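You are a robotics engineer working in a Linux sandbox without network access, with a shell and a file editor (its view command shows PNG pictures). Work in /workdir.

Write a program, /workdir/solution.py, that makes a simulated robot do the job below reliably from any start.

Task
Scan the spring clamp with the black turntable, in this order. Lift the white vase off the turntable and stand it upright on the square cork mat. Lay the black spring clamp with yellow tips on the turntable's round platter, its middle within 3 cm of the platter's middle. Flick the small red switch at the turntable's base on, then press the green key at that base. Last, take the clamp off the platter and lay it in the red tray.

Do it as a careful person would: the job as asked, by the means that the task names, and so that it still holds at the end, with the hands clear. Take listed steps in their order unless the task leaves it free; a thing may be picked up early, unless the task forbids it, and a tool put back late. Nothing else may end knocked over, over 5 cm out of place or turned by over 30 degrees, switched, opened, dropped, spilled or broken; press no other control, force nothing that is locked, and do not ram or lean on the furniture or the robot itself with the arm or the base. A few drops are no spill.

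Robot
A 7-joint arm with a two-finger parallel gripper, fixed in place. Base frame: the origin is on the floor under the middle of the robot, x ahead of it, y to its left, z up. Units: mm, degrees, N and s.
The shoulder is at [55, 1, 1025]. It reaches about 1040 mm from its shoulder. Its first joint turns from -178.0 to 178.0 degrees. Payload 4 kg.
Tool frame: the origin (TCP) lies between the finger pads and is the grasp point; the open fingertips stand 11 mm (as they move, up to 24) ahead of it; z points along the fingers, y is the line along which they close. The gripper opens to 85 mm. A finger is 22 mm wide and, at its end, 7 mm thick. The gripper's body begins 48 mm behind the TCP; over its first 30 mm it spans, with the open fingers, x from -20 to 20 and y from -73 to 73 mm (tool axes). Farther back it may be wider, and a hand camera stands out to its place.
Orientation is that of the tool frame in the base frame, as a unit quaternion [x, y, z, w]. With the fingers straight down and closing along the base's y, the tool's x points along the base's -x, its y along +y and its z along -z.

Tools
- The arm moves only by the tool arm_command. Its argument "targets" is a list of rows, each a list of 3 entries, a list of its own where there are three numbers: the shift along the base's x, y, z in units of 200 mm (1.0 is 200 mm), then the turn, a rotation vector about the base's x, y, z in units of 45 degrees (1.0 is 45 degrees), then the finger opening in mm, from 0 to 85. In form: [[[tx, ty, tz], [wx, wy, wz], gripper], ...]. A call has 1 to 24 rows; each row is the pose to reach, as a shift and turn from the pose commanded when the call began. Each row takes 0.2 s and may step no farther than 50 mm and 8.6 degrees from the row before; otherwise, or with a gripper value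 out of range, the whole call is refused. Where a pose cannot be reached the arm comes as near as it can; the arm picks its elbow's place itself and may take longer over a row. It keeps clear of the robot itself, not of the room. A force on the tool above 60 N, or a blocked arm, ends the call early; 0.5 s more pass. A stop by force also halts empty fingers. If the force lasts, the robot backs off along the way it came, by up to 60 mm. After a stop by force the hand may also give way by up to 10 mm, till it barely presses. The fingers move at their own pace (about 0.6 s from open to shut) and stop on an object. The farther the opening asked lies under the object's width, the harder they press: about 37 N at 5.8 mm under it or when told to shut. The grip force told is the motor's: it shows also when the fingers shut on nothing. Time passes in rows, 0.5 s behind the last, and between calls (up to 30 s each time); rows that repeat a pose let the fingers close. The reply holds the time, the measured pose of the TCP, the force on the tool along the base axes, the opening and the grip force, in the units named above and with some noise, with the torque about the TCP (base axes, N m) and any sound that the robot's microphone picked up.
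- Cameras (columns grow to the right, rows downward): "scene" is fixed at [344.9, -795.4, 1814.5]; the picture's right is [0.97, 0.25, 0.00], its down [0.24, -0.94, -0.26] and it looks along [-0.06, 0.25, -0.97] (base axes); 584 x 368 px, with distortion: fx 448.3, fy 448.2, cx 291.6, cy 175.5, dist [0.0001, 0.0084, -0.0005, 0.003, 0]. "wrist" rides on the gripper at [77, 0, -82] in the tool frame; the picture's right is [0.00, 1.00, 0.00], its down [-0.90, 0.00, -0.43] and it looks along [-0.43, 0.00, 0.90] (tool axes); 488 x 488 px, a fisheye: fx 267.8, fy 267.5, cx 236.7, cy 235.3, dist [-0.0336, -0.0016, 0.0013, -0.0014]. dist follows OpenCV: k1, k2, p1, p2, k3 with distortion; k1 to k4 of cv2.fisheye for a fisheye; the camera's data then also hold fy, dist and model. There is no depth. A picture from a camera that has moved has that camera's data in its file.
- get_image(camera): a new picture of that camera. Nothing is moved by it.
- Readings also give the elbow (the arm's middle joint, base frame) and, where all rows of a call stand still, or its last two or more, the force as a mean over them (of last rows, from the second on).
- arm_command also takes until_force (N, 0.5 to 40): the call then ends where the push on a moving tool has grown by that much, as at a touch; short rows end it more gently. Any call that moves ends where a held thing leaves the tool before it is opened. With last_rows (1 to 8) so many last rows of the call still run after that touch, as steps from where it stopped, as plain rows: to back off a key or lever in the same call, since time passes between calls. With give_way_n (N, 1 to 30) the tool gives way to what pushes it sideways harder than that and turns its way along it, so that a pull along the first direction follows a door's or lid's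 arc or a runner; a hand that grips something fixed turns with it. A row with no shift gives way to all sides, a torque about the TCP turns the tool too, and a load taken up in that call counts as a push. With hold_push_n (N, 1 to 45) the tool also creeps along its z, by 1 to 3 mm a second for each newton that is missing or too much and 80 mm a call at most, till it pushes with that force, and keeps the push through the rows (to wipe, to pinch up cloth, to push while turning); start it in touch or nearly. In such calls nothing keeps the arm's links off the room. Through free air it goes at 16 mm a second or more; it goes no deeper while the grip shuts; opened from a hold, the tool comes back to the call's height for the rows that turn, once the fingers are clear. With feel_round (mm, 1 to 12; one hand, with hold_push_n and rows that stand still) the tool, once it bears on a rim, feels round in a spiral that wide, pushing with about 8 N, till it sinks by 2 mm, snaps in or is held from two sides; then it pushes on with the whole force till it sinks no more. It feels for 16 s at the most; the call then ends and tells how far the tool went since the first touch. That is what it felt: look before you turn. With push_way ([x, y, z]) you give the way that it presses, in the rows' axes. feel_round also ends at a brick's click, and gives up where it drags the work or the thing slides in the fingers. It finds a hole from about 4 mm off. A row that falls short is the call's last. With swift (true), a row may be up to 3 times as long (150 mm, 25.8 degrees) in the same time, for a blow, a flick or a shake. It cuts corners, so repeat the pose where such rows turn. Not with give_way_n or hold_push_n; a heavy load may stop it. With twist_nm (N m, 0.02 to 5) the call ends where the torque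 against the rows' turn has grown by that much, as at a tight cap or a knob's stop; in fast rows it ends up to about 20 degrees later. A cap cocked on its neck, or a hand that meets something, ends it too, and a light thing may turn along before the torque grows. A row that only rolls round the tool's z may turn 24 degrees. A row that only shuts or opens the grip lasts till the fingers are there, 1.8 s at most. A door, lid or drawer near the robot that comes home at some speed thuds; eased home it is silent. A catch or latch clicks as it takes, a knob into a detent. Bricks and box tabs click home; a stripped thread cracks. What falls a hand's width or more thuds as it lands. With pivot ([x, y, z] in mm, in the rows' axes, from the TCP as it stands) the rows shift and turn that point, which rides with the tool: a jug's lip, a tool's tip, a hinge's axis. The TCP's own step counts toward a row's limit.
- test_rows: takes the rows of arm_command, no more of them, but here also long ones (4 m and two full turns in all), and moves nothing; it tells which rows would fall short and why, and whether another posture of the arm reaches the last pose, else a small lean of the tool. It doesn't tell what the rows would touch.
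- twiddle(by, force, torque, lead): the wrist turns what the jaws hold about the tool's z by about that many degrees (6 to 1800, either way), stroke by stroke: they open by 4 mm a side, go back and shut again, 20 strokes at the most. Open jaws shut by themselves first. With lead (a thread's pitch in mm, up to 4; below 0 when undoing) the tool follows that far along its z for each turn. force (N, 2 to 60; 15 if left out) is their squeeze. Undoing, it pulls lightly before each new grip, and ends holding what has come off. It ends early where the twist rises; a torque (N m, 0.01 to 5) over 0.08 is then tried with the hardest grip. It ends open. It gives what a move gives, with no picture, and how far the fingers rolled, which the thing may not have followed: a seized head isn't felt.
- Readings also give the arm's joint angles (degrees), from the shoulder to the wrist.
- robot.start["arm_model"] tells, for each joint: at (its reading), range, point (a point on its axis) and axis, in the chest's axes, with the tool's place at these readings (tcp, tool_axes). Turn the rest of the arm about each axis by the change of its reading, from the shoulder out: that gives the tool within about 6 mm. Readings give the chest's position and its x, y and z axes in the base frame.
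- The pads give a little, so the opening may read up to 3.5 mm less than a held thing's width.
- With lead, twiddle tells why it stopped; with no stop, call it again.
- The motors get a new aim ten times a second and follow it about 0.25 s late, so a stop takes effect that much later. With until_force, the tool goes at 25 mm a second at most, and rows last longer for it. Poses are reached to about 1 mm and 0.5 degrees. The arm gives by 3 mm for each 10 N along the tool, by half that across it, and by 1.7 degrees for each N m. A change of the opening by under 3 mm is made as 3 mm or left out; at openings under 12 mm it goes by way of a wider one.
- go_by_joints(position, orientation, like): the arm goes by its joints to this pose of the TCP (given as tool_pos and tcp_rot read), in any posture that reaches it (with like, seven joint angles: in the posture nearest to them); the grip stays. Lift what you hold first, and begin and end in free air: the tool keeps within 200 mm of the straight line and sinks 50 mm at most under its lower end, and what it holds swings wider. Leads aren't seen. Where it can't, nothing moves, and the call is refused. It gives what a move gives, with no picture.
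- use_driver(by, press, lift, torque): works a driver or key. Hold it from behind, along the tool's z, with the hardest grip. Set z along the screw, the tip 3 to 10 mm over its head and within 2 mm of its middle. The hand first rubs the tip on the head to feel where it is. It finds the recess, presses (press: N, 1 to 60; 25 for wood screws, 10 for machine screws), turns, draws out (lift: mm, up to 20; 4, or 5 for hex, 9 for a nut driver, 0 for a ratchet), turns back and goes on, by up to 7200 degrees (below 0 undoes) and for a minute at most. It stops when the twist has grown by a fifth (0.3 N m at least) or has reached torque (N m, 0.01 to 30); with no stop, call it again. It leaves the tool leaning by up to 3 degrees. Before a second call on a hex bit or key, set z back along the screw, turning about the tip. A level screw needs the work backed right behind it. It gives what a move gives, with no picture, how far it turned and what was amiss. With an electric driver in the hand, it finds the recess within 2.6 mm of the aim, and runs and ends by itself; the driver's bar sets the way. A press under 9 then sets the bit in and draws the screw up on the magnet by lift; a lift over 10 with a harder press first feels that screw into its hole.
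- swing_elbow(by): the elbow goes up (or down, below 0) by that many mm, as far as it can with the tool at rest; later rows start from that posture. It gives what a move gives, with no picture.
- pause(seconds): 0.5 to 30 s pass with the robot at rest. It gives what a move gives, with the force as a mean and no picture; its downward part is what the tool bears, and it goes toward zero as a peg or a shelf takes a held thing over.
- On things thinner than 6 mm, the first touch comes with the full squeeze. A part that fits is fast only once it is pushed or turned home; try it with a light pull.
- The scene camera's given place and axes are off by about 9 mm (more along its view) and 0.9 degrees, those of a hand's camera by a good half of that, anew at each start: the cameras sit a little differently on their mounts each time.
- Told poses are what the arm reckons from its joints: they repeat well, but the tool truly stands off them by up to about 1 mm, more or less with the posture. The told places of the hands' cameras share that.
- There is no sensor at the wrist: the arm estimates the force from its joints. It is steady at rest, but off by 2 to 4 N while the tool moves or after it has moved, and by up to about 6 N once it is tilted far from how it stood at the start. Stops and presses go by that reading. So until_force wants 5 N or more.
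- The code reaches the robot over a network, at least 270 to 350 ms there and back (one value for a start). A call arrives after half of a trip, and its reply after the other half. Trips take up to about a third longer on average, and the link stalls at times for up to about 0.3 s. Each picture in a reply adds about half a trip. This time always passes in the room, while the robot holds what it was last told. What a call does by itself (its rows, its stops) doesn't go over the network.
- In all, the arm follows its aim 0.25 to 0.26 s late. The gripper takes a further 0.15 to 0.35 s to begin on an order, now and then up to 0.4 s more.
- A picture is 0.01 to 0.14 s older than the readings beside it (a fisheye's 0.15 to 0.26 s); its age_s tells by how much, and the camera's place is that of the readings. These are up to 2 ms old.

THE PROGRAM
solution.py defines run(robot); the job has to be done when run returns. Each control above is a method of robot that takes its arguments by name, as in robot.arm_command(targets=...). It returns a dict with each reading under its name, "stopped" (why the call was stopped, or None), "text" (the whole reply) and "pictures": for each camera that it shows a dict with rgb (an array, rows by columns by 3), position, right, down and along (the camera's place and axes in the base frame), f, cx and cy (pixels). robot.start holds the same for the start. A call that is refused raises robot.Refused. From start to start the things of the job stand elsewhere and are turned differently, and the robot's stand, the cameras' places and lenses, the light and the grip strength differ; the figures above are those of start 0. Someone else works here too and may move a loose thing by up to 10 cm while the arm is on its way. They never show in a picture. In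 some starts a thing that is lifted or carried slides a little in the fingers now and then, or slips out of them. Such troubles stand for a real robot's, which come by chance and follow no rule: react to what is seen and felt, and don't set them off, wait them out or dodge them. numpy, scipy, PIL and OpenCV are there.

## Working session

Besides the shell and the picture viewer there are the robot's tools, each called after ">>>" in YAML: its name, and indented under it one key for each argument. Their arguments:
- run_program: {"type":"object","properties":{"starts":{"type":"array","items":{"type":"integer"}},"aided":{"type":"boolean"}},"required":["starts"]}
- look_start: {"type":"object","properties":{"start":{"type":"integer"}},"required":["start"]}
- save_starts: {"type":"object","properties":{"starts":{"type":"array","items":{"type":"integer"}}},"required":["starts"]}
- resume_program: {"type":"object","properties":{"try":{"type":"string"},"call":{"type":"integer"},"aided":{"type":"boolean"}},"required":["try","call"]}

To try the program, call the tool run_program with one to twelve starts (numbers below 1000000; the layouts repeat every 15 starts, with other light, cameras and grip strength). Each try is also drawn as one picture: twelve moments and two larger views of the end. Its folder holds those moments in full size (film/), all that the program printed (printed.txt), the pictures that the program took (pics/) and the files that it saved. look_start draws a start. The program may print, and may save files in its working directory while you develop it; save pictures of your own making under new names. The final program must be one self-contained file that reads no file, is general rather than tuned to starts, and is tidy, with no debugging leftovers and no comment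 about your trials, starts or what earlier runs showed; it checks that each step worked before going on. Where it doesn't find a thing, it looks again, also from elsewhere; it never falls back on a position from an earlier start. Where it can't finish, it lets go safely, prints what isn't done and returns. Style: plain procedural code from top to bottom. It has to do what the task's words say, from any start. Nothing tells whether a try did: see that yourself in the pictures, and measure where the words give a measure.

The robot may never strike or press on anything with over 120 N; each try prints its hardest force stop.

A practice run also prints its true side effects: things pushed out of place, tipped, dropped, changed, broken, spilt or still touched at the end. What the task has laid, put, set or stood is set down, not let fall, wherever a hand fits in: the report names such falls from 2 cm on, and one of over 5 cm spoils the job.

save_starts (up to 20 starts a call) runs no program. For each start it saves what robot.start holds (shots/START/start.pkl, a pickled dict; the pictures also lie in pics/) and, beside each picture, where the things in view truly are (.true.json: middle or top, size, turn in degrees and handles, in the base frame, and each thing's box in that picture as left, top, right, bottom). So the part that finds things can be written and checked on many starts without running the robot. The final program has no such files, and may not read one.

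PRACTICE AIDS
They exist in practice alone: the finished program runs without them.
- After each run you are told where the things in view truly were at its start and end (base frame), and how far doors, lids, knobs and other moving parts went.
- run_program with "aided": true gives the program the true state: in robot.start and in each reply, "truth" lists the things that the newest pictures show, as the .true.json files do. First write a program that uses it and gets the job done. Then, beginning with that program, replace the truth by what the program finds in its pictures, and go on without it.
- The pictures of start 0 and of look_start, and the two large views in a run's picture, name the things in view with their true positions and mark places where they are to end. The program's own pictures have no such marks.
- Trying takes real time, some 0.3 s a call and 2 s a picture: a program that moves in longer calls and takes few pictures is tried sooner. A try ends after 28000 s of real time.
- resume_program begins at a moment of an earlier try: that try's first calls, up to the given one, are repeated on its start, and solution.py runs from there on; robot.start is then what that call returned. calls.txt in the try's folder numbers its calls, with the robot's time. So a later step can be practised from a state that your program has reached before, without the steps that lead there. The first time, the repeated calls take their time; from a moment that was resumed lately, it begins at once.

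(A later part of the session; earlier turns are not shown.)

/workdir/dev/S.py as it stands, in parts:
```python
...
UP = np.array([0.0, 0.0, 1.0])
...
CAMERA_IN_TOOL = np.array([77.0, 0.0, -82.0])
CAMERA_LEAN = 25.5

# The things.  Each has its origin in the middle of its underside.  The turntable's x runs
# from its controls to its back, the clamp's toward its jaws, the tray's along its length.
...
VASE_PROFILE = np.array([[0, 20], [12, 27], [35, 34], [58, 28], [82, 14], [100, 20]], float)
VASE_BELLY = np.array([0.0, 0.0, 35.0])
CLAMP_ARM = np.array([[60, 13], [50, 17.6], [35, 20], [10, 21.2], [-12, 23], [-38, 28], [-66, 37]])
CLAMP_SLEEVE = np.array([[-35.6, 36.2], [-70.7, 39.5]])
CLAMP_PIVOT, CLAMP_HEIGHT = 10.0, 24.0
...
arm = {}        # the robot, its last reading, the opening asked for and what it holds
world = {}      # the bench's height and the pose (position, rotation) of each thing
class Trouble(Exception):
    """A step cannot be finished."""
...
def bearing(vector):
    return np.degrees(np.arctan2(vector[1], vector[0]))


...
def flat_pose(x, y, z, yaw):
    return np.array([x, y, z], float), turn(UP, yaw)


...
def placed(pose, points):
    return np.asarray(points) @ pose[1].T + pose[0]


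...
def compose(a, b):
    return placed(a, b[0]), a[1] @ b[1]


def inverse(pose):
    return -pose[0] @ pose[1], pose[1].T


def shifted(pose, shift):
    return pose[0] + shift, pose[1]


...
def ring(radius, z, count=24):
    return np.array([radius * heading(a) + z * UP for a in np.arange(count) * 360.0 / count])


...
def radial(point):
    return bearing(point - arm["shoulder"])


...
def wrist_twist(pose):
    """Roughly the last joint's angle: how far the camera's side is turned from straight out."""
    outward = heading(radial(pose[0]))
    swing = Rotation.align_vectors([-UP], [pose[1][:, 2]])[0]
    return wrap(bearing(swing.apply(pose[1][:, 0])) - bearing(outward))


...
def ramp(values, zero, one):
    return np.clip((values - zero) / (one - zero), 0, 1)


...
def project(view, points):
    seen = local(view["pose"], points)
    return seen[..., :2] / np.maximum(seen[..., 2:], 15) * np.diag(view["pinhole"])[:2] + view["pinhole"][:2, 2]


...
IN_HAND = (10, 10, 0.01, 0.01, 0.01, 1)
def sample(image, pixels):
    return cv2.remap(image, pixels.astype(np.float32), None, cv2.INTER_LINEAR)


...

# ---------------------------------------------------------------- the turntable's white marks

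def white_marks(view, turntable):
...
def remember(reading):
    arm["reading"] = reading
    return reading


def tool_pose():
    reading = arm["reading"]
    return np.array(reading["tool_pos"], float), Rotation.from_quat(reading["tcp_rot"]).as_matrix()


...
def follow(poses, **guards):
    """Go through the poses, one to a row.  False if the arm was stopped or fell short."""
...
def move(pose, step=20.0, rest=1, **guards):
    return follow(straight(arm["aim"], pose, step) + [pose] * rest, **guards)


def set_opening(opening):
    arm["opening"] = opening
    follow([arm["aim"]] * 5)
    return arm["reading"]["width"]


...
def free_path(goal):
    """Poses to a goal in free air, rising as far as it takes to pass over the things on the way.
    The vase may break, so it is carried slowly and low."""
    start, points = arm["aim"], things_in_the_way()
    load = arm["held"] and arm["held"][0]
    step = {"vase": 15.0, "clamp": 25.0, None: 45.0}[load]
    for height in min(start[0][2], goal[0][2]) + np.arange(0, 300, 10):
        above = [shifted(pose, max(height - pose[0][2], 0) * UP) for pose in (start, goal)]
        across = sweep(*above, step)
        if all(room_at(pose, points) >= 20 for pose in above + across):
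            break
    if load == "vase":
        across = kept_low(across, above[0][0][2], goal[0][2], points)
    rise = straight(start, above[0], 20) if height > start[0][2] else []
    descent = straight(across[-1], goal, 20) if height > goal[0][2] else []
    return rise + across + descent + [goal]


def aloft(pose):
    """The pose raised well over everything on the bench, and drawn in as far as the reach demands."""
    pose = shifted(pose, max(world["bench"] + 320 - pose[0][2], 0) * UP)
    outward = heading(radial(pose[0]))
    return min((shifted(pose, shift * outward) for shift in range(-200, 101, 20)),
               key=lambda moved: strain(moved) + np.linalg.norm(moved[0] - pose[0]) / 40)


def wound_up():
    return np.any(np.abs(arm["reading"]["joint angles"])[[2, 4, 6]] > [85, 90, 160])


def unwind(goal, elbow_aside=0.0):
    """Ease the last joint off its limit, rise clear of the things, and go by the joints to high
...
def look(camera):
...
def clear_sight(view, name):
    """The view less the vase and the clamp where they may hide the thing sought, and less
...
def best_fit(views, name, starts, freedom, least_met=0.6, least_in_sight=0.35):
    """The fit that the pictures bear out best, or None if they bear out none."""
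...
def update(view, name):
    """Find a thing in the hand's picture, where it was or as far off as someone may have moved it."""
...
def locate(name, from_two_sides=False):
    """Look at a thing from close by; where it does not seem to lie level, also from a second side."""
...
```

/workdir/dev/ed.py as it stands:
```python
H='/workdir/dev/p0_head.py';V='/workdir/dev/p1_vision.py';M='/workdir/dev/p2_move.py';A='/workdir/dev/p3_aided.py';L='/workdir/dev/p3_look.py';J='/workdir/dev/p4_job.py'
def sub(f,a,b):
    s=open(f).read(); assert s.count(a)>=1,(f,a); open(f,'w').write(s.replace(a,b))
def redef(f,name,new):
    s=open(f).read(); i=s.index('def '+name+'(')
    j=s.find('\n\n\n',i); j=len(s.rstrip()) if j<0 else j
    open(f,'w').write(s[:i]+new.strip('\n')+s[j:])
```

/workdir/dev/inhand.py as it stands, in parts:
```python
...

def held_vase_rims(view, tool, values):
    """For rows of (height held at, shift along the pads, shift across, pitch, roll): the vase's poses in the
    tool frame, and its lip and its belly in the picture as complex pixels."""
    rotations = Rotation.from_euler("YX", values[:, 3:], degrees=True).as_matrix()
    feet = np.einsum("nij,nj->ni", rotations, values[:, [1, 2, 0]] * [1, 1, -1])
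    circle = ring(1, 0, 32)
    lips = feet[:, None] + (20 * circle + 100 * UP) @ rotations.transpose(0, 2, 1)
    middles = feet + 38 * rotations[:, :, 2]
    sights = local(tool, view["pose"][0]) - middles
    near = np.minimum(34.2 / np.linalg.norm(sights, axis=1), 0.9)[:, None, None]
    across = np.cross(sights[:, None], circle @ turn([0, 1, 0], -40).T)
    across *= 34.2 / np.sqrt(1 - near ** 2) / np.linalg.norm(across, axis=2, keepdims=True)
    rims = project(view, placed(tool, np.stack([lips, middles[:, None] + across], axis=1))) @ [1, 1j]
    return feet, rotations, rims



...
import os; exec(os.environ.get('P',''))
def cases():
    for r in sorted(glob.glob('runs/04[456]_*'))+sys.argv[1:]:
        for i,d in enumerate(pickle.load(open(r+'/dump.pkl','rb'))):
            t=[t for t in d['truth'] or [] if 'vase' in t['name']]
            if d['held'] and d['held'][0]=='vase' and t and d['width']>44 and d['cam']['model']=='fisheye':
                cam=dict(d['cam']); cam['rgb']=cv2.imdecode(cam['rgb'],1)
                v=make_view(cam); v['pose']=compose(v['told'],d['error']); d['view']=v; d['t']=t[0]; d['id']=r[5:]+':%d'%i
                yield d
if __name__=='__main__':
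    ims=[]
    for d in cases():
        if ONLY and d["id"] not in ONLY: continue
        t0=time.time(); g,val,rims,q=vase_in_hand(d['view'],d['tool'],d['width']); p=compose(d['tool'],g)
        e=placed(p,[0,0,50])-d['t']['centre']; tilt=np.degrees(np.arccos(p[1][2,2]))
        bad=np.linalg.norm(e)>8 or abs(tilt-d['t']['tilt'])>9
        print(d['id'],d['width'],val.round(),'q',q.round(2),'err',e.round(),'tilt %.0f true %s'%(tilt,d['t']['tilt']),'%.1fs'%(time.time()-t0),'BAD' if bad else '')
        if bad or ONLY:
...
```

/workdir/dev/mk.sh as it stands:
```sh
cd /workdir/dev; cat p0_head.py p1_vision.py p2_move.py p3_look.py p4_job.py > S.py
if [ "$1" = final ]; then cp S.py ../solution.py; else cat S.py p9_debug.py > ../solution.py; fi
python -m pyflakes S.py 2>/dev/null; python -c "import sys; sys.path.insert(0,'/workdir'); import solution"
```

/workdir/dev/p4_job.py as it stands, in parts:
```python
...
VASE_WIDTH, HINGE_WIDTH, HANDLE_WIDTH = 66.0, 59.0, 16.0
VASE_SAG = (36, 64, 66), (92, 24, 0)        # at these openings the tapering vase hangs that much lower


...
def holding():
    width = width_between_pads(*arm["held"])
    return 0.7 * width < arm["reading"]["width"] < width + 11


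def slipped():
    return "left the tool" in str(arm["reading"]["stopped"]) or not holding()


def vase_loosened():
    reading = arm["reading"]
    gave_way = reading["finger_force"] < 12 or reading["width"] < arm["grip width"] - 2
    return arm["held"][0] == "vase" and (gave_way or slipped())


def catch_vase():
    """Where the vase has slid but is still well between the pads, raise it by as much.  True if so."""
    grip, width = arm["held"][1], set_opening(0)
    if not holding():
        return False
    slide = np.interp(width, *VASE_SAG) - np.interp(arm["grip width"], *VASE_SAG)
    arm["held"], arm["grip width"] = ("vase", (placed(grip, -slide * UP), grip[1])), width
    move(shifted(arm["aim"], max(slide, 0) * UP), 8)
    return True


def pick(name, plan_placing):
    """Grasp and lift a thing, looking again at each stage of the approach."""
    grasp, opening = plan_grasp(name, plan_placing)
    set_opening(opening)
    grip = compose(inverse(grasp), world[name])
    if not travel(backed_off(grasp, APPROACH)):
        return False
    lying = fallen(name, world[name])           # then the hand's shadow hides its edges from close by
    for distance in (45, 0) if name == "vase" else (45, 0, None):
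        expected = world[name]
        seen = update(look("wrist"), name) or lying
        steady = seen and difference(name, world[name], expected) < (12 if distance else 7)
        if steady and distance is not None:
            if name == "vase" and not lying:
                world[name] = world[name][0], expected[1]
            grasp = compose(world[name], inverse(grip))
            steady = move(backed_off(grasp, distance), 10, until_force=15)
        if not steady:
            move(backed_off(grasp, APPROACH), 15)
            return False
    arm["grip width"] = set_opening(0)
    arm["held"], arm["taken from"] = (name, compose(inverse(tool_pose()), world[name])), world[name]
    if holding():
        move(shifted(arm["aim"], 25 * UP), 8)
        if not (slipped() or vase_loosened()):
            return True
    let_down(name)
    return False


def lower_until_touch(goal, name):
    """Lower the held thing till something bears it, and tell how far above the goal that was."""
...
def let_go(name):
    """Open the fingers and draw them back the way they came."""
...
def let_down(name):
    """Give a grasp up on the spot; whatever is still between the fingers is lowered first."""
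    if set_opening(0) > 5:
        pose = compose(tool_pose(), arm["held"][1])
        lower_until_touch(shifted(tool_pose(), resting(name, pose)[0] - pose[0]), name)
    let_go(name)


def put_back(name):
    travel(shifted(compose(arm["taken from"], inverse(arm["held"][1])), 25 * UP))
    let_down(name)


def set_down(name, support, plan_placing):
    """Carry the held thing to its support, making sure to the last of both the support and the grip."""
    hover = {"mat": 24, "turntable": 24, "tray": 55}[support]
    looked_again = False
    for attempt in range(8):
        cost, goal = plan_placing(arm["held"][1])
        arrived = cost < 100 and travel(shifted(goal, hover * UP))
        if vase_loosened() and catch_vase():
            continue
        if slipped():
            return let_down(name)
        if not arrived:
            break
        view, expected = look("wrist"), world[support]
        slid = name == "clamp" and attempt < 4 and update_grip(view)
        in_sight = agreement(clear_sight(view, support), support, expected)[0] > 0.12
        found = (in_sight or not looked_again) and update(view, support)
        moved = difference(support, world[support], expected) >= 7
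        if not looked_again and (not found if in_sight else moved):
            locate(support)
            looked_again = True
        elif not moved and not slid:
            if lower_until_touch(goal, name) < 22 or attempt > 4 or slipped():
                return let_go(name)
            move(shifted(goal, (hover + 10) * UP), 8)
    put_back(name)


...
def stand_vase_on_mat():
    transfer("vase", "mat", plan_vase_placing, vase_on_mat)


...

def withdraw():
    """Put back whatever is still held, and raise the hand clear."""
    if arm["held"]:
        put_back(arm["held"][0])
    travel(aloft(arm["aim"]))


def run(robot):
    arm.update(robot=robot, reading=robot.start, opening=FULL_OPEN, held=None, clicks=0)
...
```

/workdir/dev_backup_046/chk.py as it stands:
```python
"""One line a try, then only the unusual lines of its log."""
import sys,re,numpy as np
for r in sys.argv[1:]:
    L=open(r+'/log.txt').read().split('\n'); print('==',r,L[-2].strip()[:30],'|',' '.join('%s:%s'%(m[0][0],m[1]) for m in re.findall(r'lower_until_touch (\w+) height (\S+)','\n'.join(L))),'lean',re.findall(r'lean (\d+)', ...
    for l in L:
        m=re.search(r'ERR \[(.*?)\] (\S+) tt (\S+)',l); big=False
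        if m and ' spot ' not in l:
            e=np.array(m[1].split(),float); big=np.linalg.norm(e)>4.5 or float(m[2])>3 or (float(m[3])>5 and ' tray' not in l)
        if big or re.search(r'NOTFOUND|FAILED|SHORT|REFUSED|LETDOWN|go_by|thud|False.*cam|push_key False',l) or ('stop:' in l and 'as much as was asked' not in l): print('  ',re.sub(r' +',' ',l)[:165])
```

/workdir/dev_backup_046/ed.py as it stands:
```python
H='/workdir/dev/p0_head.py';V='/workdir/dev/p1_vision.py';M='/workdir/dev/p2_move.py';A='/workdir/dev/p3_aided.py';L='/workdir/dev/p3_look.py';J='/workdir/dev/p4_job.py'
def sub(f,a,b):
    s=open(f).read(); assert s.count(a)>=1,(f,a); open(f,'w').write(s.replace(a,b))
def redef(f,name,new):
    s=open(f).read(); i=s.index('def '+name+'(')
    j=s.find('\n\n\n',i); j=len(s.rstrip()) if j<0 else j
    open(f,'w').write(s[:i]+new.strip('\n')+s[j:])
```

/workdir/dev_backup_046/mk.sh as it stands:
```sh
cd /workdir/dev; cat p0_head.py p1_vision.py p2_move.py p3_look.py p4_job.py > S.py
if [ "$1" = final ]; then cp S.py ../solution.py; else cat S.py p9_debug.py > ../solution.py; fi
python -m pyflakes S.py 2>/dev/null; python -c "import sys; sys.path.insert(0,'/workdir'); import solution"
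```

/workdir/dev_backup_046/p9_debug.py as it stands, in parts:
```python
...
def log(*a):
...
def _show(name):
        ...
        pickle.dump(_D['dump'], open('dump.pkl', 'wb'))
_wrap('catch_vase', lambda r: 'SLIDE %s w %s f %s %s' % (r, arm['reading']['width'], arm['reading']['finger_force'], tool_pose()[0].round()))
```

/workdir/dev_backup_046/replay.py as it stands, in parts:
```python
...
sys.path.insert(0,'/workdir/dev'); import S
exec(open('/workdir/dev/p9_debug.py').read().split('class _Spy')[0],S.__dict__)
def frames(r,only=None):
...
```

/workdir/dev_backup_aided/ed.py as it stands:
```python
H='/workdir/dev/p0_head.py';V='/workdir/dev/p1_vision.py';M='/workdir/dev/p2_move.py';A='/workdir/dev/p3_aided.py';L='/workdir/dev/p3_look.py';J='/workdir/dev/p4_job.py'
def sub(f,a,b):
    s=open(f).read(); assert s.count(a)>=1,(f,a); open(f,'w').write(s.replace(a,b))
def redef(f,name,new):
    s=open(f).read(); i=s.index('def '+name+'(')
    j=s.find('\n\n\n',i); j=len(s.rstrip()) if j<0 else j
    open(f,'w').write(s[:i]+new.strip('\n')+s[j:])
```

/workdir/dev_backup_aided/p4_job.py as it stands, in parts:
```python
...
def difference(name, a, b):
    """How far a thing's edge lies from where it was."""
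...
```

View /tmp/m.png

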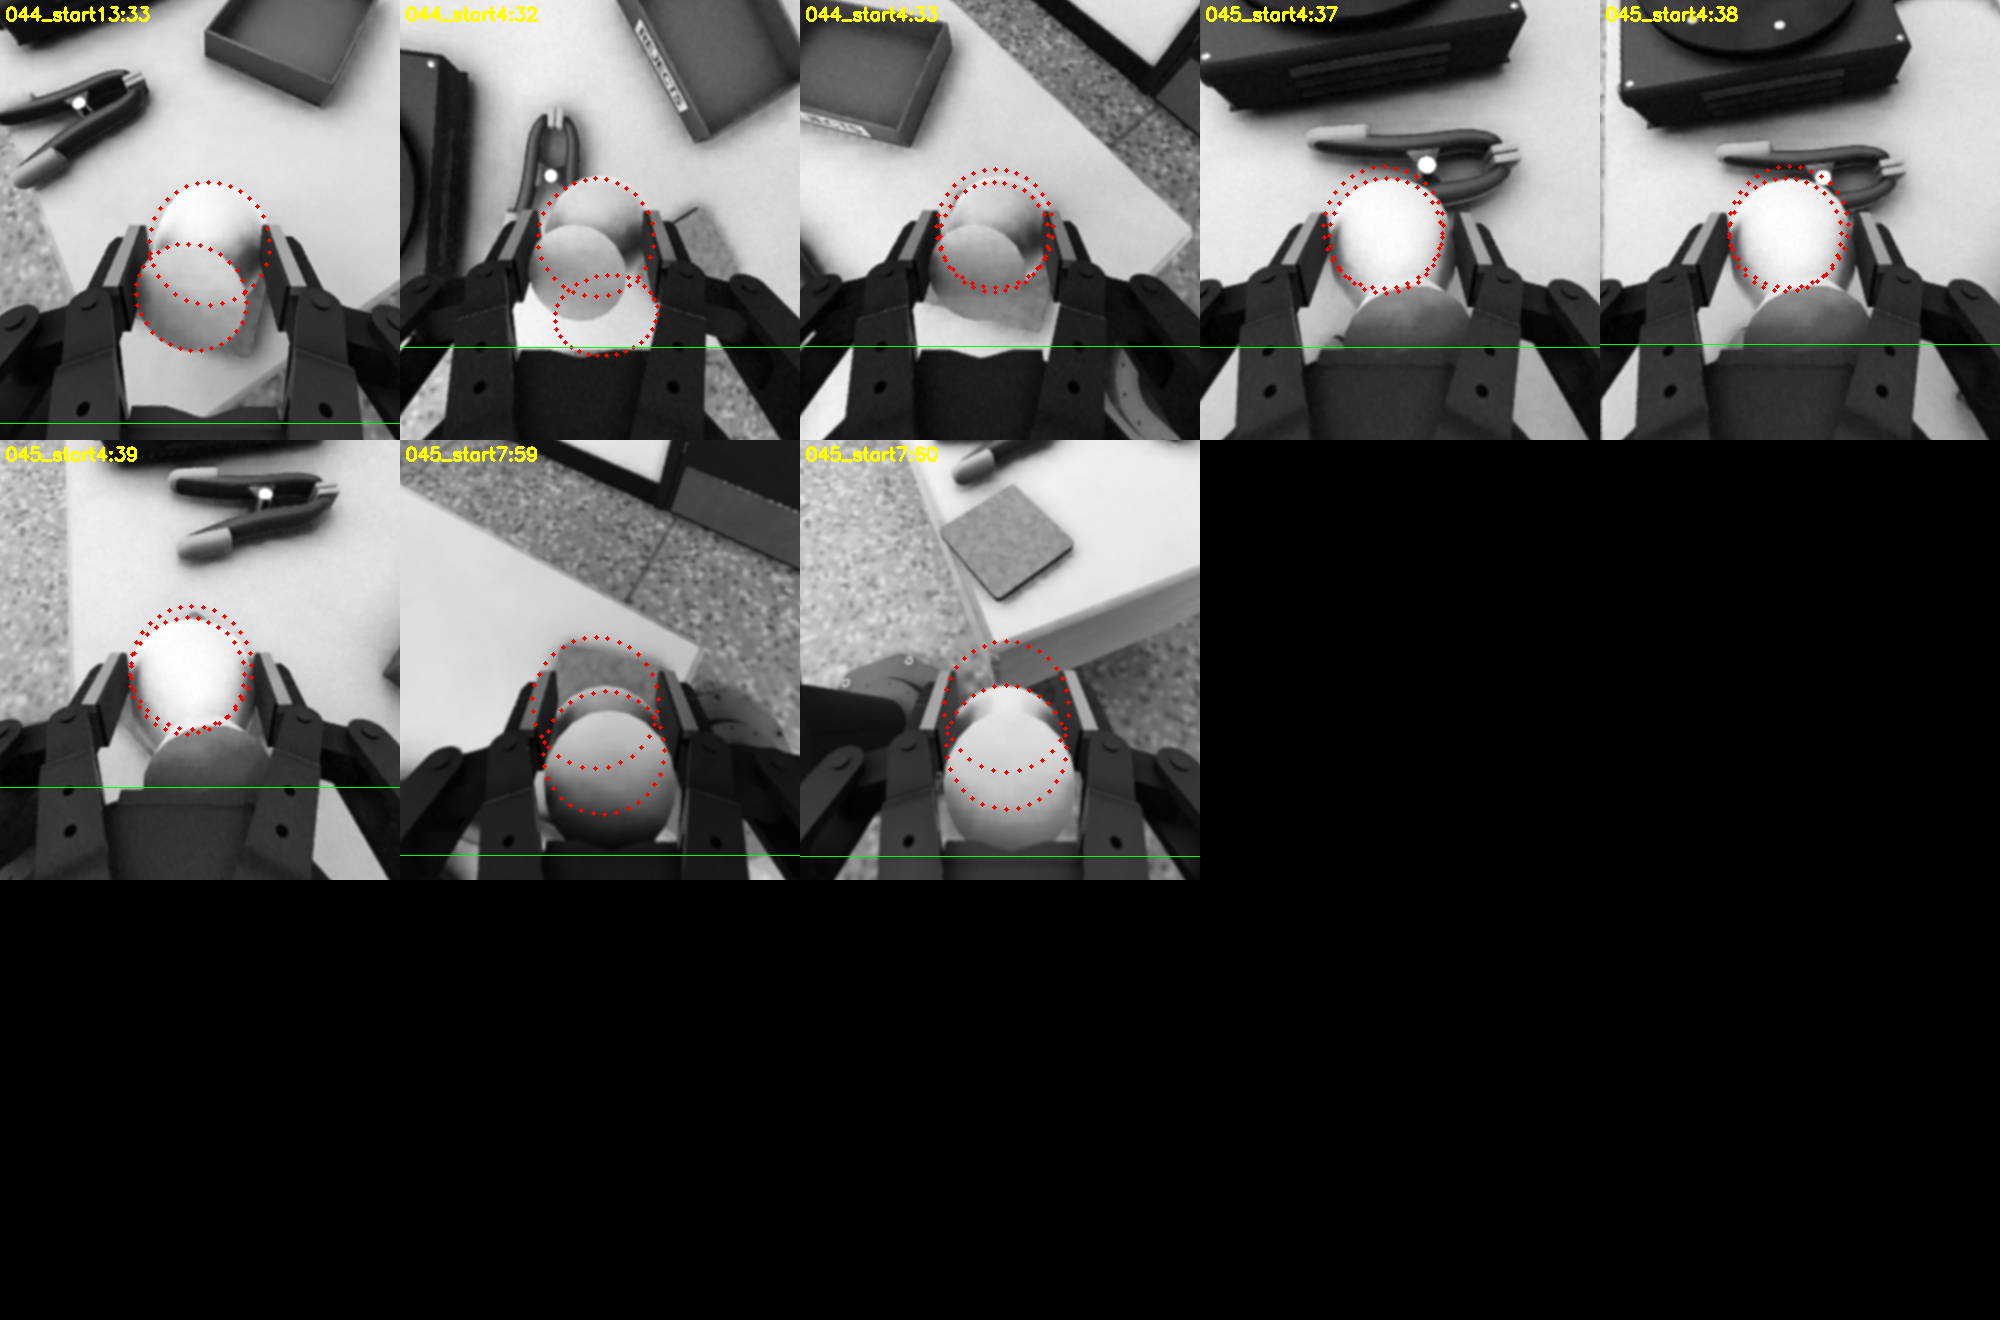

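```bash
cd /workdir && export OMP_NUM_THREADS=1 OPENBLAS_NUM_THREADS=1; python - <<'E'
F='/workdir/dev/inhand.py'
s=open(F).read()
i=s.index('def held_vase_rims'); j=s.index('def cases')
s=s[:i]+'''
def vase_rims(view, lips, axes):
    """For many places of the vase's lip and axis: the outlines of lip and belly, as complex pixels."""
    bellies = lips - 62 * axes
    sights = view["pose"][0] - bellies
    swell = 1 / np.sqrt(1 - np.minimum(34.2 / np.linalg.norm(sights, axis=1), 0.9) ** 2)
    spokes = np.cross(np.stack([axes, sights], axis=1)[:, :, None], ring(1, 0, 32) @ view["pose"][1].T)
    spokes *= np.c_[np.full(len(lips), 20), 34.2 * swell][..., None, None] / np.linalg.norm(spokes, axis=3, keepdims=True)
    return project(view, np.stack([lips, bellies], axis=1)[:, :, None] + spokes) @ [1, 1j]

def vase_in_hand(view, tool, width, seed=0):
    view = dict(view, pose=compose(inverse(tool), view["pose"]))
    shade = np.log(cv2.GaussianBlur(view["colours"]["white"], (0, 0), 0.8) + OFF)
    slope = cv2.Sobel(shade, -1, 1, 0) + 1j * cv2.Sobel(shade, -1, 0, 1)
    edges = slope ** 2 / (np.abs(slope) ** 2 + EPS ** 2)
    random = np.random.default_rng(seed)
    below = np.interp(width, (45, 65, 66.5), (0, 47, 60))
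    leans = random.uniform([PLO, -22], [180, 22], (N0, 2))
    values = np.c_[Rotation.from_euler("YX", leans, degrees=True).apply(random.normal([0, 0, below], SIG, (N0, 3))), leans]
    palm = project(view, PALM)[1]
    for k, blur in enumerate(BLURS):
        turns = Rotation.from_euler("YX", values[:, 3:], degrees=True)
        rims = vase_rims(view, values[:, :3], turns.apply(UP))
        middles = rims.mean(axis=2, keepdims=True)
        along = np.roll(rims, 1, axis=2) - np.roll(rims, -1, axis=2)
        def at(image, pixels):
            return sample(cv2.GaussianBlur(image, (0, 0), blur), np.stack([pixels.real, pixels.imag], -1).reshape(len(pixels), -1, 2)).reshape(pixels.shape)
        met = -((at(edges.real, rims) + 1j * at(edges.imag, rims)) * np.conj(along / np.abs(along)) ** 2).real
        met = met * min(max(blur / BN, 1), 9) * ramp(at(view["colours"]["white"], 0.85 * rims + 0.15 * middles), W0, W1) - PEN
        met[:, 0] -= IN * at(np.abs(edges), 0.6 * rims[:, 0] + 0.4 * middles[:, 0])
        lip, belly = np.abs(rims - middles[:, :1]).transpose(1, 0, 2)
        met[:, 1] *= belly > 1.05 * lip.max(axis=1, keepdims=True)
        if HID is not None: met[rims.imag > palm] = HID
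        off = (turns.inv().apply(values[:, :3]) - [0, 0, below]) / SIG
        marks = met.mean(axis=2) @ [1, WB] + ramp(lip.min(axis=1) / lip.max(axis=1), 0, 0.35) - PR * (off ** 2).sum(axis=1)
        i = marks.argmax()
        best = (values[i, :3] - turns[i].apply(100 * UP), turns[i].as_matrix()), np.r_[off[i] * SIG, values[i, 3:]], rims[i], met[i].mean(axis=1)
        kept = values[np.argsort(-marks)[:KEEP] if k == 0 else marks.reshape(-1, KEEP).argmax(axis=0) * KEEP + np.arange(KEEP)]
        values = np.vstack([kept, *random.normal(kept, blur * np.array(SC), (20, KEEP, 5))])
    return best
EPS,N0,BLURS,WB,KEEP,SC=0.03,30000,(5,4,4,3,3,2,2,1.5,1.5,1,1),0.8,400,[.6,.4,.6,1,1]
OFF,W0,W1,PEN,IN,PR,BN,PALM=0.5,0.2,0.6,0.45,0.4,0.02,2.5,[20,0,-55]
SIG,PLO,ONLY,HID=np.array([10,2.5,9]),95,None,-0.1
import os; exec(os.environ.get('P',''))
'''+s[j:]
open(F,'w').write(s)
E
t(){ P="$1" python dev/inhand.py | grep BAD | awk -v p="$1" '{s=s" "$1"("$(NF-4)"/"$(NF-2)")"} END{print p, NR, s}'; }; (t "IN=0.4" & t "HID=None" ; wait; t "IN=0;" & t "EPS=0.05"; wait; t "W0=0.1;W1=0.35" & t "W0=0.1;W1=0.35;EPS=0.06;OFF=0.3;HID=0"; wait)
```

```text
HID=None 10  044_start13:33(14/26) 044_start4:32(44/15) 044_start4:33(23/26) 045_start4:37(1/34) 045_start4:38(3/34) 045_start4:39(14/35) 045_start7:57(11/0) 045_start7:59(20/1) 045_start7:60(16/1) 045_start7:61(12/1)
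IN=0.4 10  044_start13:33(14/26) 044_start4:32(73/15) 044_start4:33(11/26) 045_start4:37(1/34) 045_start4:39(5/35) 045_start7:57(10/0) 045_start7:58(9/0) 045_start7:59(20/1) 045_start7:60(16/1) 045_start7:61(12/1)
EPS=0.05 7  044_start4:33(11/26) 045_start10:71(10/0) 045_start4:37(1/34) 045_start4:39(12/35) 045_start7:57(10/0) 045_start7:60(11/1) 045_start7:61(12/1)
IN=0; 9  044_start4:32(51/15) 044_start4:33(12/26) 045_start10:71(10/0) 045_start4:37(2/34) 045_start4:38(2/34) 045_start4:39(12/35) 045_start7:57(9/0) 045_start7:58(9/0) 045_start7:60(17/1)
W0=0.1;W1=0.35 11  044_start13:33(14/26) 044_start4:32(51/15) 044_start4:33(11/26) 045_start4:37(1/34) 045_start4:38(2/34) 045_start4:39(12/35) 045_start7:14(12/0) 045_start7:57(11/0) 045_start7:58(11/0) 045_start7:59(25/1) 045_start7:60(16/1)
W0=0.1;W1=0.35;EPS=0.06;OFF=0.3;HID=0 9  044_start4:33(11/26) 045_start10:71(10/0) 045_start4:37(1/34) 045_start4:39(12/35) 045_start7:57(11/0) 045_start7:58(29/0) 045_start7:59(25/1) 045_start7:60(12/1) 045_start7:61(12/1)
```

```bash
cd /workdir && cat > /tmp/e.py <<'E'
import sys; sys.path.insert(0,'/workdir/dev'); sys.argv=sys.argv[:1]
from inhand import *
ims=[]
for d in cases():
    if d['id'] in "044_start4:32 044_start4:33 045_start4:37 045_start7:59 045_start7:60".split():
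        view=d['view']; col=[]
        for EPS in (0.05,0.15):
            shade = np.log(cv2.GaussianBlur(view["colours"]["white"], (0, 0), 0.8) + 0.5)
            slope = cv2.Sobel(shade, -1, 1, 0) + 1j * cv2.Sobel(shade, -1, 0, 1)
            if EPS>0.1:
                slope=slope-(cv2.GaussianBlur(slope.real,(0,0),3)+1j*cv2.GaussianBlur(slope.imag,(0,0),3))*0
            edges = slope ** 2 / (np.abs(slope) ** 2 + EPS ** 2)
            col.append((np.abs(edges)*255).astype(np.uint8)[300:600,210:510])
        dx,dy=(np.round(1000*cv2.Sobel(shade,-1,*o)).astype(np.int16) for o in ((1,0),(0,1)))
        col.append(cv2.Canny(dx,dy,25,60,L2gradient=True)[300:600,210:510])
        ims.append(np.vstack(col))
cv2.imwrite('/tmp/m.png',np.hstack(ims))
E
python /tmp/e.py
```

```text
(no output)
```

View /tmp/m.png

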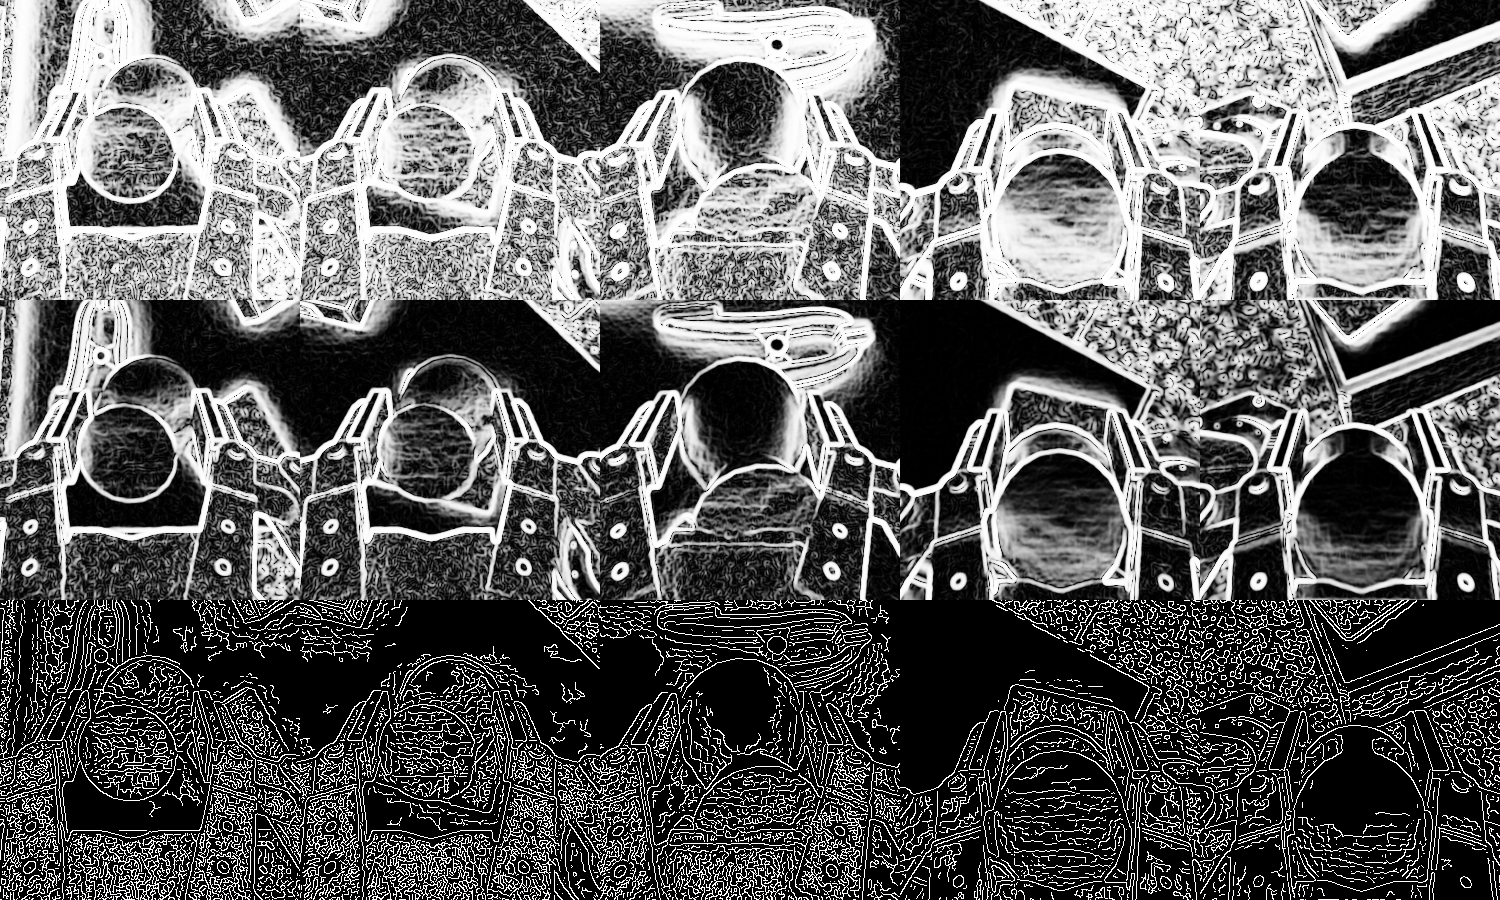

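```bash
cd /workdir && export OMP_NUM_THREADS=1 OPENBLAS_NUM_THREADS=1; python - <<'E'
import sys; sys.path.insert(0,'dev')
from ed import *
F='/workdir/dev/inhand.py'
sub(F,'''    edges = slope ** 2 / (np.abs(slope) ** 2 + EPS ** 2)
''','''    ridges = cv2.morphologyEx(np.abs(slope), cv2.MORPH_TOPHAT, np.ones((TH, TH)))
    edges = np.exp(2j * np.angle(slope)) * ridges ** 2 / (ridges ** 2 + EPS ** 2)
''')
sub(F,"import os; exec","TH=7;EPS=0.08\nimport os; exec")
E
t(){ P="$1" python dev/inhand.py | grep BAD | awk -v p="$1" '{s=s" "$1"("$(NF-4)"/"$(NF-2)")"} END{print p, NR, s}'; }; (t "IN=0.4" & t "EPS=0.05" ; wait; t "IN=0;" & t "IN=0;PEN=0.35;HID=-0.05"; wait; t "IN=0;PEN=0.35;HID=-0.05;W0=-1;W1=0" & t "IN=0;PEN=0.35;HID=None"; wait)
```

```text
IN=0.4 0 
EPS=0.05 0 
IN=0;PEN=0.35;HID=-0.05 1  045_start10:71(10/0)
IN=0; 0 
IN=0;PEN=0.35;HID=None 3  045_start4:37(2/34) 045_start4:38(5/34) 045_start4:39(4/35)
IN=0;PEN=0.35;HID=-0.05;W0=-1;W1=0 0 
```

```bash
cd /workdir && export OMP_NUM_THREADS=1 OPENBLAS_NUM_THREADS=1; python - <<'E'
import sys; sys.path.insert(0,'dev')
from ed import *
sub(V,'''# ---------------------------------------------------------------- the turntable's white marks
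''','''# ---------------------------------------------------------------- the vase in the hand

def thin_edges(view):
    """For each pixel, how sure an edge is there, as the cosine and sine of twice its direction."""
    shade = np.log(cv2.GaussianBlur(view["colours"]["white"], (0, 0), 0.8) + 0.5)
    slope, direction = cv2.cartToPolar(cv2.Sobel(shade, -1, 0, 1), -cv2.Sobel(shade, -1, 1, 0))
    ridges = cv2.morphologyEx(slope, cv2.MORPH_TOPHAT, np.ones((7, 7))) ** 2
    return np.dstack(cv2.polarToCart(ridges / (ridges + 0.005), 2 * direction))


def rim_marks(view, edges, lips, axes):
    """For many places of the vase's lip and axis, in the tool frame: how well lip and belly lie on the edges."""
    bellies = lips - 62 * axes
    sights = view["pose"][0] - bellies
    swell = 1 / np.sqrt(1 - np.minimum(34 / np.linalg.norm(sights, axis=1), 0.9) ** 2)
    rims, marks = [], []
    for middles, normals, radius in ((lips, axes, 20), (bellies, sights, 34 * swell[:, None, None])):
        spokes = np.cross(normals[:, None], ring(1, 0, 32) @ view["pose"][1].T)
        rim = project(view, middles[:, None] + radius * spokes / np.linalg.norm(spokes, axis=2, keepdims=True))
        direction = np.angle((np.roll(rim, 1, axis=1) - np.roll(rim, -1, axis=1)) @ [1, 1j])
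        met = (sample(edges, rim) * np.dstack([np.cos(2 * direction), np.sin(2 * direction)])).sum(axis=2)
        rims.append(rim)
        marks.append(np.where(rim[..., 1] < project(view, PALM_EDGE)[1], met - 0.4, -0.08))
    lip, belly = np.linalg.norm(rims - rims[0].mean(axis=1, keepdims=True), axis=3)
    beside_lip = belly > 1.05 * lip.max(axis=1, keepdims=True)
    not_edge_on = ramp(lip.min(axis=1) / lip.max(axis=1), 0, 0.35)
    return (marks[0] + 0.8 * marks[1] * beside_lip).mean(axis=1) + not_edge_on


def vase_in_hand(view, tool, width):
    """The pose in the tool frame of a vase that has slid, climbing from many guesses to the best fit."""
    view, random = dict(view, pose=compose(inverse(tool), view["pose"])), np.random.default_rng(0)
    likely, spread = np.interp(width, *LIP_OVER_PADS) * UP, (10, 2.5, 9)
    leans = random.uniform([95, -22], [180, 22], (30000, 2))
    guesses = np.c_[Rotation.from_euler("YX", leans, degrees=True).apply(random.normal(likely, spread, (30000, 3))), leans]
    for stage, blur in enumerate((5, 4, 4, 3, 3, 2, 2, 1.5, 1.5, 1, 1)):
        turns = Rotation.from_euler("YX", guesses[:, 3:], degrees=True)
        edges = cv2.GaussianBlur(thin_edges(view), (0, 0), blur) * max(blur / 2.5, 1)
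        marks = rim_marks(view, edges, guesses[:, :3], turns.apply(UP))
        marks -= 0.02 * (((turns.inv().apply(guesses[:, :3]) - likely) / spread) ** 2).sum(axis=1)
        lip, rotation = guesses[marks.argmax(), :3], turns[marks.argmax()].as_matrix()
        kept = np.argsort(-marks)[:400] if stage == 0 else marks.reshape(-1, 400).argmax(axis=0) * 400 + np.arange(400)
        steps = random.normal(0, blur * np.array([0.6, 0.4, 0.6, 1, 1]), (20, 400, 5))
        guesses = np.vstack([guesses[kept], *(guesses[kept] + steps)])
    return lip - 100 * rotation[:, 2], rotation


# ---------------------------------------------------------------- the turntable's white marks
''')
sub(H,'''CAMERA_LEAN = 25.5
''','''CAMERA_LEAN = 25.5
PALM_EDGE = np.array([20.0, 0.0, -55.0])    # the hand's camera sees nothing behind it
''')
sub(H,'''VASE_BELLY = np.array([0.0, 0.0, 35.0])
''','''VASE_BELLY = np.array([0.0, 0.0, 35.0])
LIP_OVER_PADS = (45, 65, 66.5), (0, 47, 60)     # by the opening, as the vase tapers
''')
F='/workdir/dev/inhand.py'
s=open(F).read()
i=s.index('def vase_rims'); j=s.index('def cases')
s=s[:i]+'''import os
ONLY=None
'''+s[j:]
i=s.index("if __name__")
s=s[:i]+'''if __name__=='__main__':
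    E=[]
    for d in cases():
        t0=time.time(); p=compose(d['tool'],vase_in_hand(d['view'],d['tool'],d['width']))
        e=placed(p,[0,0,50])-d['t']['centre']; tilt=np.degrees(np.arccos(p[1][2,2])); E.append((np.linalg.norm(e),abs(tilt-d['t']['tilt'])))
        if E[-1][0]>6 or E[-1][1]>6: print(d['id'],d['width'],'err',e.round(),'tilt %.0f true %s'%(tilt,d['t']['tilt']),'%.1fs'%(time.time()-t0))
    print(len(E),np.percentile(E,[50,90,100],axis=0).round(1))
'''
open(F,'w').write(s)
E
sh dev/mk.sh; python dev/inhand.py
```

```text
045_start10:17 60.8 err [-5. -3.  1.] tilt 9 true 1 1.3s
045_start10:71 66.8 err [6. 1. 0.] tilt 9 true 0 1.2s
045_start7:13 61.6 err [-4.  1.  2.] tilt 6 true 0 1.2s
84 [[2.1 1. ]
 [3.8 3.1]
 [6.1 9.3]]
```

```bash
cd /workdir && python - <<'E'
import sys; sys.path.insert(0,'dev')
from ed import *
sub(V,'''    """The pose in the tool frame of a vase that has slid, climbing from many guesses to the best fit."""''',
'''    """The held vase's lip and axis in the tool frame, climbing from many guesses to the best fit."""''')
sub(V,'''        lip, rotation = guesses[marks.argmax(), :3], turns[marks.argmax()].as_matrix()
''','''        lip, axis = guesses[marks.argmax(), :3], turns[marks.argmax()].apply(UP)
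''')
sub(V,'''    return lip - 100 * rotation[:, 2], rotation
''','''    return lip, axis
''')
sub(V,'''    leans = random.uniform([95, -22], [180, 22], (30000, 2))
    guesses = np.c_[Rotation.from_euler("YX", leans, degrees=True).apply(random.normal(likely, spread, (30000, 3))), leans]
''','''    lips, leans = random.normal(likely, spread, (30000, 3)), random.uniform([95, -22], [180, 22], (30000, 2))
    guesses = np.c_[Rotation.from_euler("YX", leans, degrees=True).apply(lips), leans]
''')
sub(H,'''VASE_BELLY = np.array([0.0, 0.0, 35.0])
''','''VASE_BELLY, VASE_LIP = 35 * UP, 100 * UP
''')
redef(L,'update_grip','''
def vase_grip(view):
    """How the vase hangs in the hand; the camera cannot tell where the lip points away from it."""
    grip = arm["held"][1]
    if grip[1][0, 2] < -0.3 or grip[1][2, 2] > -0.15:
        return grip
    lip, axis = vase_in_hand(view, tool_pose(), arm["reading"]["width"])
    rotation = Rotation.align_vectors([axis], [grip[1][:, 2]])[0].as_matrix() @ grip[1]
    return lip - rotation @ VASE_LIP, rotation


def update_grip(view):
    """Allow for how the held thing has slid in the fingers.  True if that was far enough to matter."""
    name, former = arm["held"]
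    if name == "vase":
        grip = vase_grip(view)
        slid = np.linalg.norm(placed(grip, VASE_LIP) - placed(former, VASE_LIP)) > 12
    else:
        pose = best_fit([clear_sight(view, name)], name, [world[name]], IN_HAND, 0.5, 0.08) or world[name]
        grip, slid = compose(inverse(tool_pose()), pose), difference(name, pose, world[name]) >= 6
    if slid:
        arm["held"] = name, grip
    return slid
''')
redef(M,'travel','''
def carry_vase(poses):
    """Go in short hops, so that a vase that slides is not dragged through what lies beneath."""
    for first in range(0, len(poses), 2):
        arrived = follow(poses[first:first + 2])
        if vase_loosened():
            catch_vase()
            return False
        if not arrived:
            return False
    return True


def travel(goal):
    """Go to a pose in free air, in a posture that leaves the joints room to work.  A changed grip ends the way."""
    held = arm["held"]
    for attempt in range(3):
        arrived = (carry_vase if held and held[0] == "vase" else follow)(free_path(goal))
        arm["aim"] = tool_pose()
        ended = arm["reading"]["stopped"] or arm["held"] is not held or attempt == 2
        if ended or arrived and (attempt or not wound_up()):
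            return arrived
        unwind(goal)
''')
sub(M,'{"vase": 15.0,','{"vase": 18.0,')
sub(J,'''VASE_SAG = (36, 64, 66), (92, 24, 0)        # at these openings the tapering vase hangs that much lower
''','')
redef(J,'vase_loosened','''
def vase_loosened():
    reading = arm["reading"]
    return reading["finger_force"] < 12 or reading["width"] < arm["grip width"] - 1.5 or slipped()
''')
redef(J,'catch_vase','''
def catch_vase():
    """Where the vase has slid but is still well between the pads, see how it hangs now; else let it stand."""
    arm["grip width"] = set_opening(0)
    if holding():
        arm["held"] = "vase", vase_grip(look("wrist"))
    else:
        let_down("vase")
''')
sub(J,'''        if not (slipped() or vase_loosened()):
''','''        if not (vase_loosened() if name == "vase" else slipped()):
''')
redef(J,'put_back','''
def put_back():
    """Return whatever is held to where it was taken from."""
    while arm["held"]:
        held = arm["held"]
        travel(shifted(compose(arm["taken from"], inverse(held[1])), 25 * UP))
        if arm["held"] is held:
            let_down(held[0])
''')
sub(J,'''    for attempt in range(8):
        cost, goal = plan_placing(arm["held"][1])
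        arrived = cost < 100 and travel(shifted(goal, hover * UP))
        if vase_loosened() and catch_vase():
            continue
''','''    for attempt in range(10):
        held = arm["held"]
        if not held:
            return
        cost, goal = plan_placing(held[1])
        arrived = cost < 100 and travel(shifted(goal, hover * UP))
        if arm["held"] is not held:
            continue
''')
sub(J,'''        slid = name == "clamp" and attempt < 4 and update_grip(view)
''','''        slid = attempt < 4 and update_grip(view)
''')
sub(J,'''            move(shifted(goal, (hover + 10) * UP), 8)
    put_back(name)
''','''            move(shifted(goal, (hover + 10) * UP), 8)
    put_back()
''')
sub(J,'''def withdraw():
    """Put back whatever is still held, and raise the hand clear."""
    if arm["held"]:
        put_back(arm["held"][0])
    travel(aloft(arm["aim"]))


''','')
sub(J,'''    withdraw()
''','''    put_back()
    travel(aloft(arm["aim"]))
''')
D='/workdir/dev/p9_debug.py'
sub(D,"""'SLIDE %s w %s f %s %s' % (r, arm['reading']['width'], arm['reading']['finger_force'], tool_pose()[0].round()))""",
"""(arm['held'] and world.update(vase=compose(tool_pose(), arm['held'][1]))) or 'SLIDE w %s f %s %s %s' % (arm['reading']['width'], arm['reading']['finger_force'], tool_pose()[0].round(), _show('vase')))""")
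sub('/workdir/dev/inhand.py',"p=compose(d['tool'],vase_in_hand(d['view'],d['tool'],d['width']))","lip,ax=vase_in_hand(d['view'],d['tool'],d['width']); p=compose(d['tool'],(lip-100*ax,Rotation.align_vectors([ax],[UP])[0].as_matrix()))")
sub('/workdir/dev/chk.py',"NOTFOUND|FAILED","(?<!mat )NOTFOUND|SLIDE|update_grip True|FAILED")
E
cat > dev/p8_slip.py <<'E'


# ================================================================ recovery test: open the grip for a moment in mid-carry
_carry2 = carry_vase; _todo = []
def carry_vase(poses):
    if not _todo: return _carry2(poses)
    f = _todo.pop(); k = min(2 * int(f * len(poses) / 2), len(poses) - 4)
    if not _carry2(poses[:k]): return False
    base = arm['aim']; part = [base] * 2 + poses[k:k + 2] + [poses[k + 1]]
    wide = arm['reading']['width'] + 3
    rows = [[((p - base[0]) / 200).tolist(), (Rotation.from_matrix(r @ base[1].T).as_rotvec(degrees=True) / 45).tolist(), wide if i < _OPEN else 0.0] for i, (p, r) in enumerate(part)]
    remember(arm['robot'].arm_command(targets=rows)); arm['aim'] = tool_pose()
    log('SLIPTEST', f, tool_pose()[0].round(), arm['reading']['width'])
    if vase_loosened():
        catch_vase(); return False
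    return _carry2(poses[k + 2:])
def _back():
    locate('vase')
    for _ in range(3):
        if pick('vase', plan_vase_placing): break
        locate('vase')
    for _ in range(4):
        held = arm['held']
        if not held: return
        grip = held[1]; spot = _HOME[0]
        hand = compose(flat_pose(0, 0, 0, -bearing(grip[1][2])), inverse(grip))
        goal = compose(flat_pose(*spot, radial(spot) + 30 * np.sign(wrist_twist(tool_pose()))), hand)
        travel(shifted(goal, 25 * UP))
        if arm['held'] is held: break
    lower_until_touch(goal, 'vase'); let_go('vase')
_HOME = []
def _test():
    locate('vase'); _HOME.append(world['vase'][0])
    for i, f in enumerate(_SLIPS):
        if i: _back()
        _todo.append(f); stand_vase_on_mat(); print('slip at', f, 'then', _show('vase'), 'mat', _show('mat'))
    raise Trouble('end of test')
STEPS = (STEPS[0], ('test', _test))
E
sh dev/mk.sh; grep -n "def set_down" -A36 dev/p4_job.py
```

```text
245:def set_down(name, support, plan_placing):
246-    """Carry the held thing to its support, making sure to the last of both the support and the grip."""
247-    hover = {"mat": 24, "turntable": 24, "tray": 55}[support]
248-    looked_again = False
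249-    for attempt in range(10):
250-        held = arm["held"]
251-        if not held:
252-            return
253-        cost, goal = plan_placing(held[1])
254-        arrived = cost < 100 and travel(shifted(goal, hover * UP))
255-        if arm["held"] is not held:
256-            continue
257-        if slipped():
258-            return let_down(name)
259-        if not arrived:
260-            break
261-        view, expected = look("wrist"), world[support]
262-        slid = attempt < 4 and update_grip(view)
263-        in_sight = agreement(clear_sight(view, support), support, expected)[0] > 0.12
264-        found = (in_sight or not looked_again) and update(view, support)
265-        moved = difference(support, world[support], expected) >= 7
266-        if not looked_again and (not found if in_sight else moved):
267-            locate(support)
268-            looked_again = True
269-        elif not moved and not slid:
270-            if lower_until_touch(goal, name) < 22 or attempt > 4 or slipped():
271-                return let_go(name)
272-            move(shifted(goal, (hover + 10) * UP), 8)
273-    put_back()
274-
275-
276-def transfer(name, support, plan_placing, in_place):
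277-    """Bring a thing to its support, till it is seen to lie there."""
278-    misses = 0
279-    for _ in range(10):
280-        locate(name, from_two_sides=misses > 1)
281-        if in_place():
```

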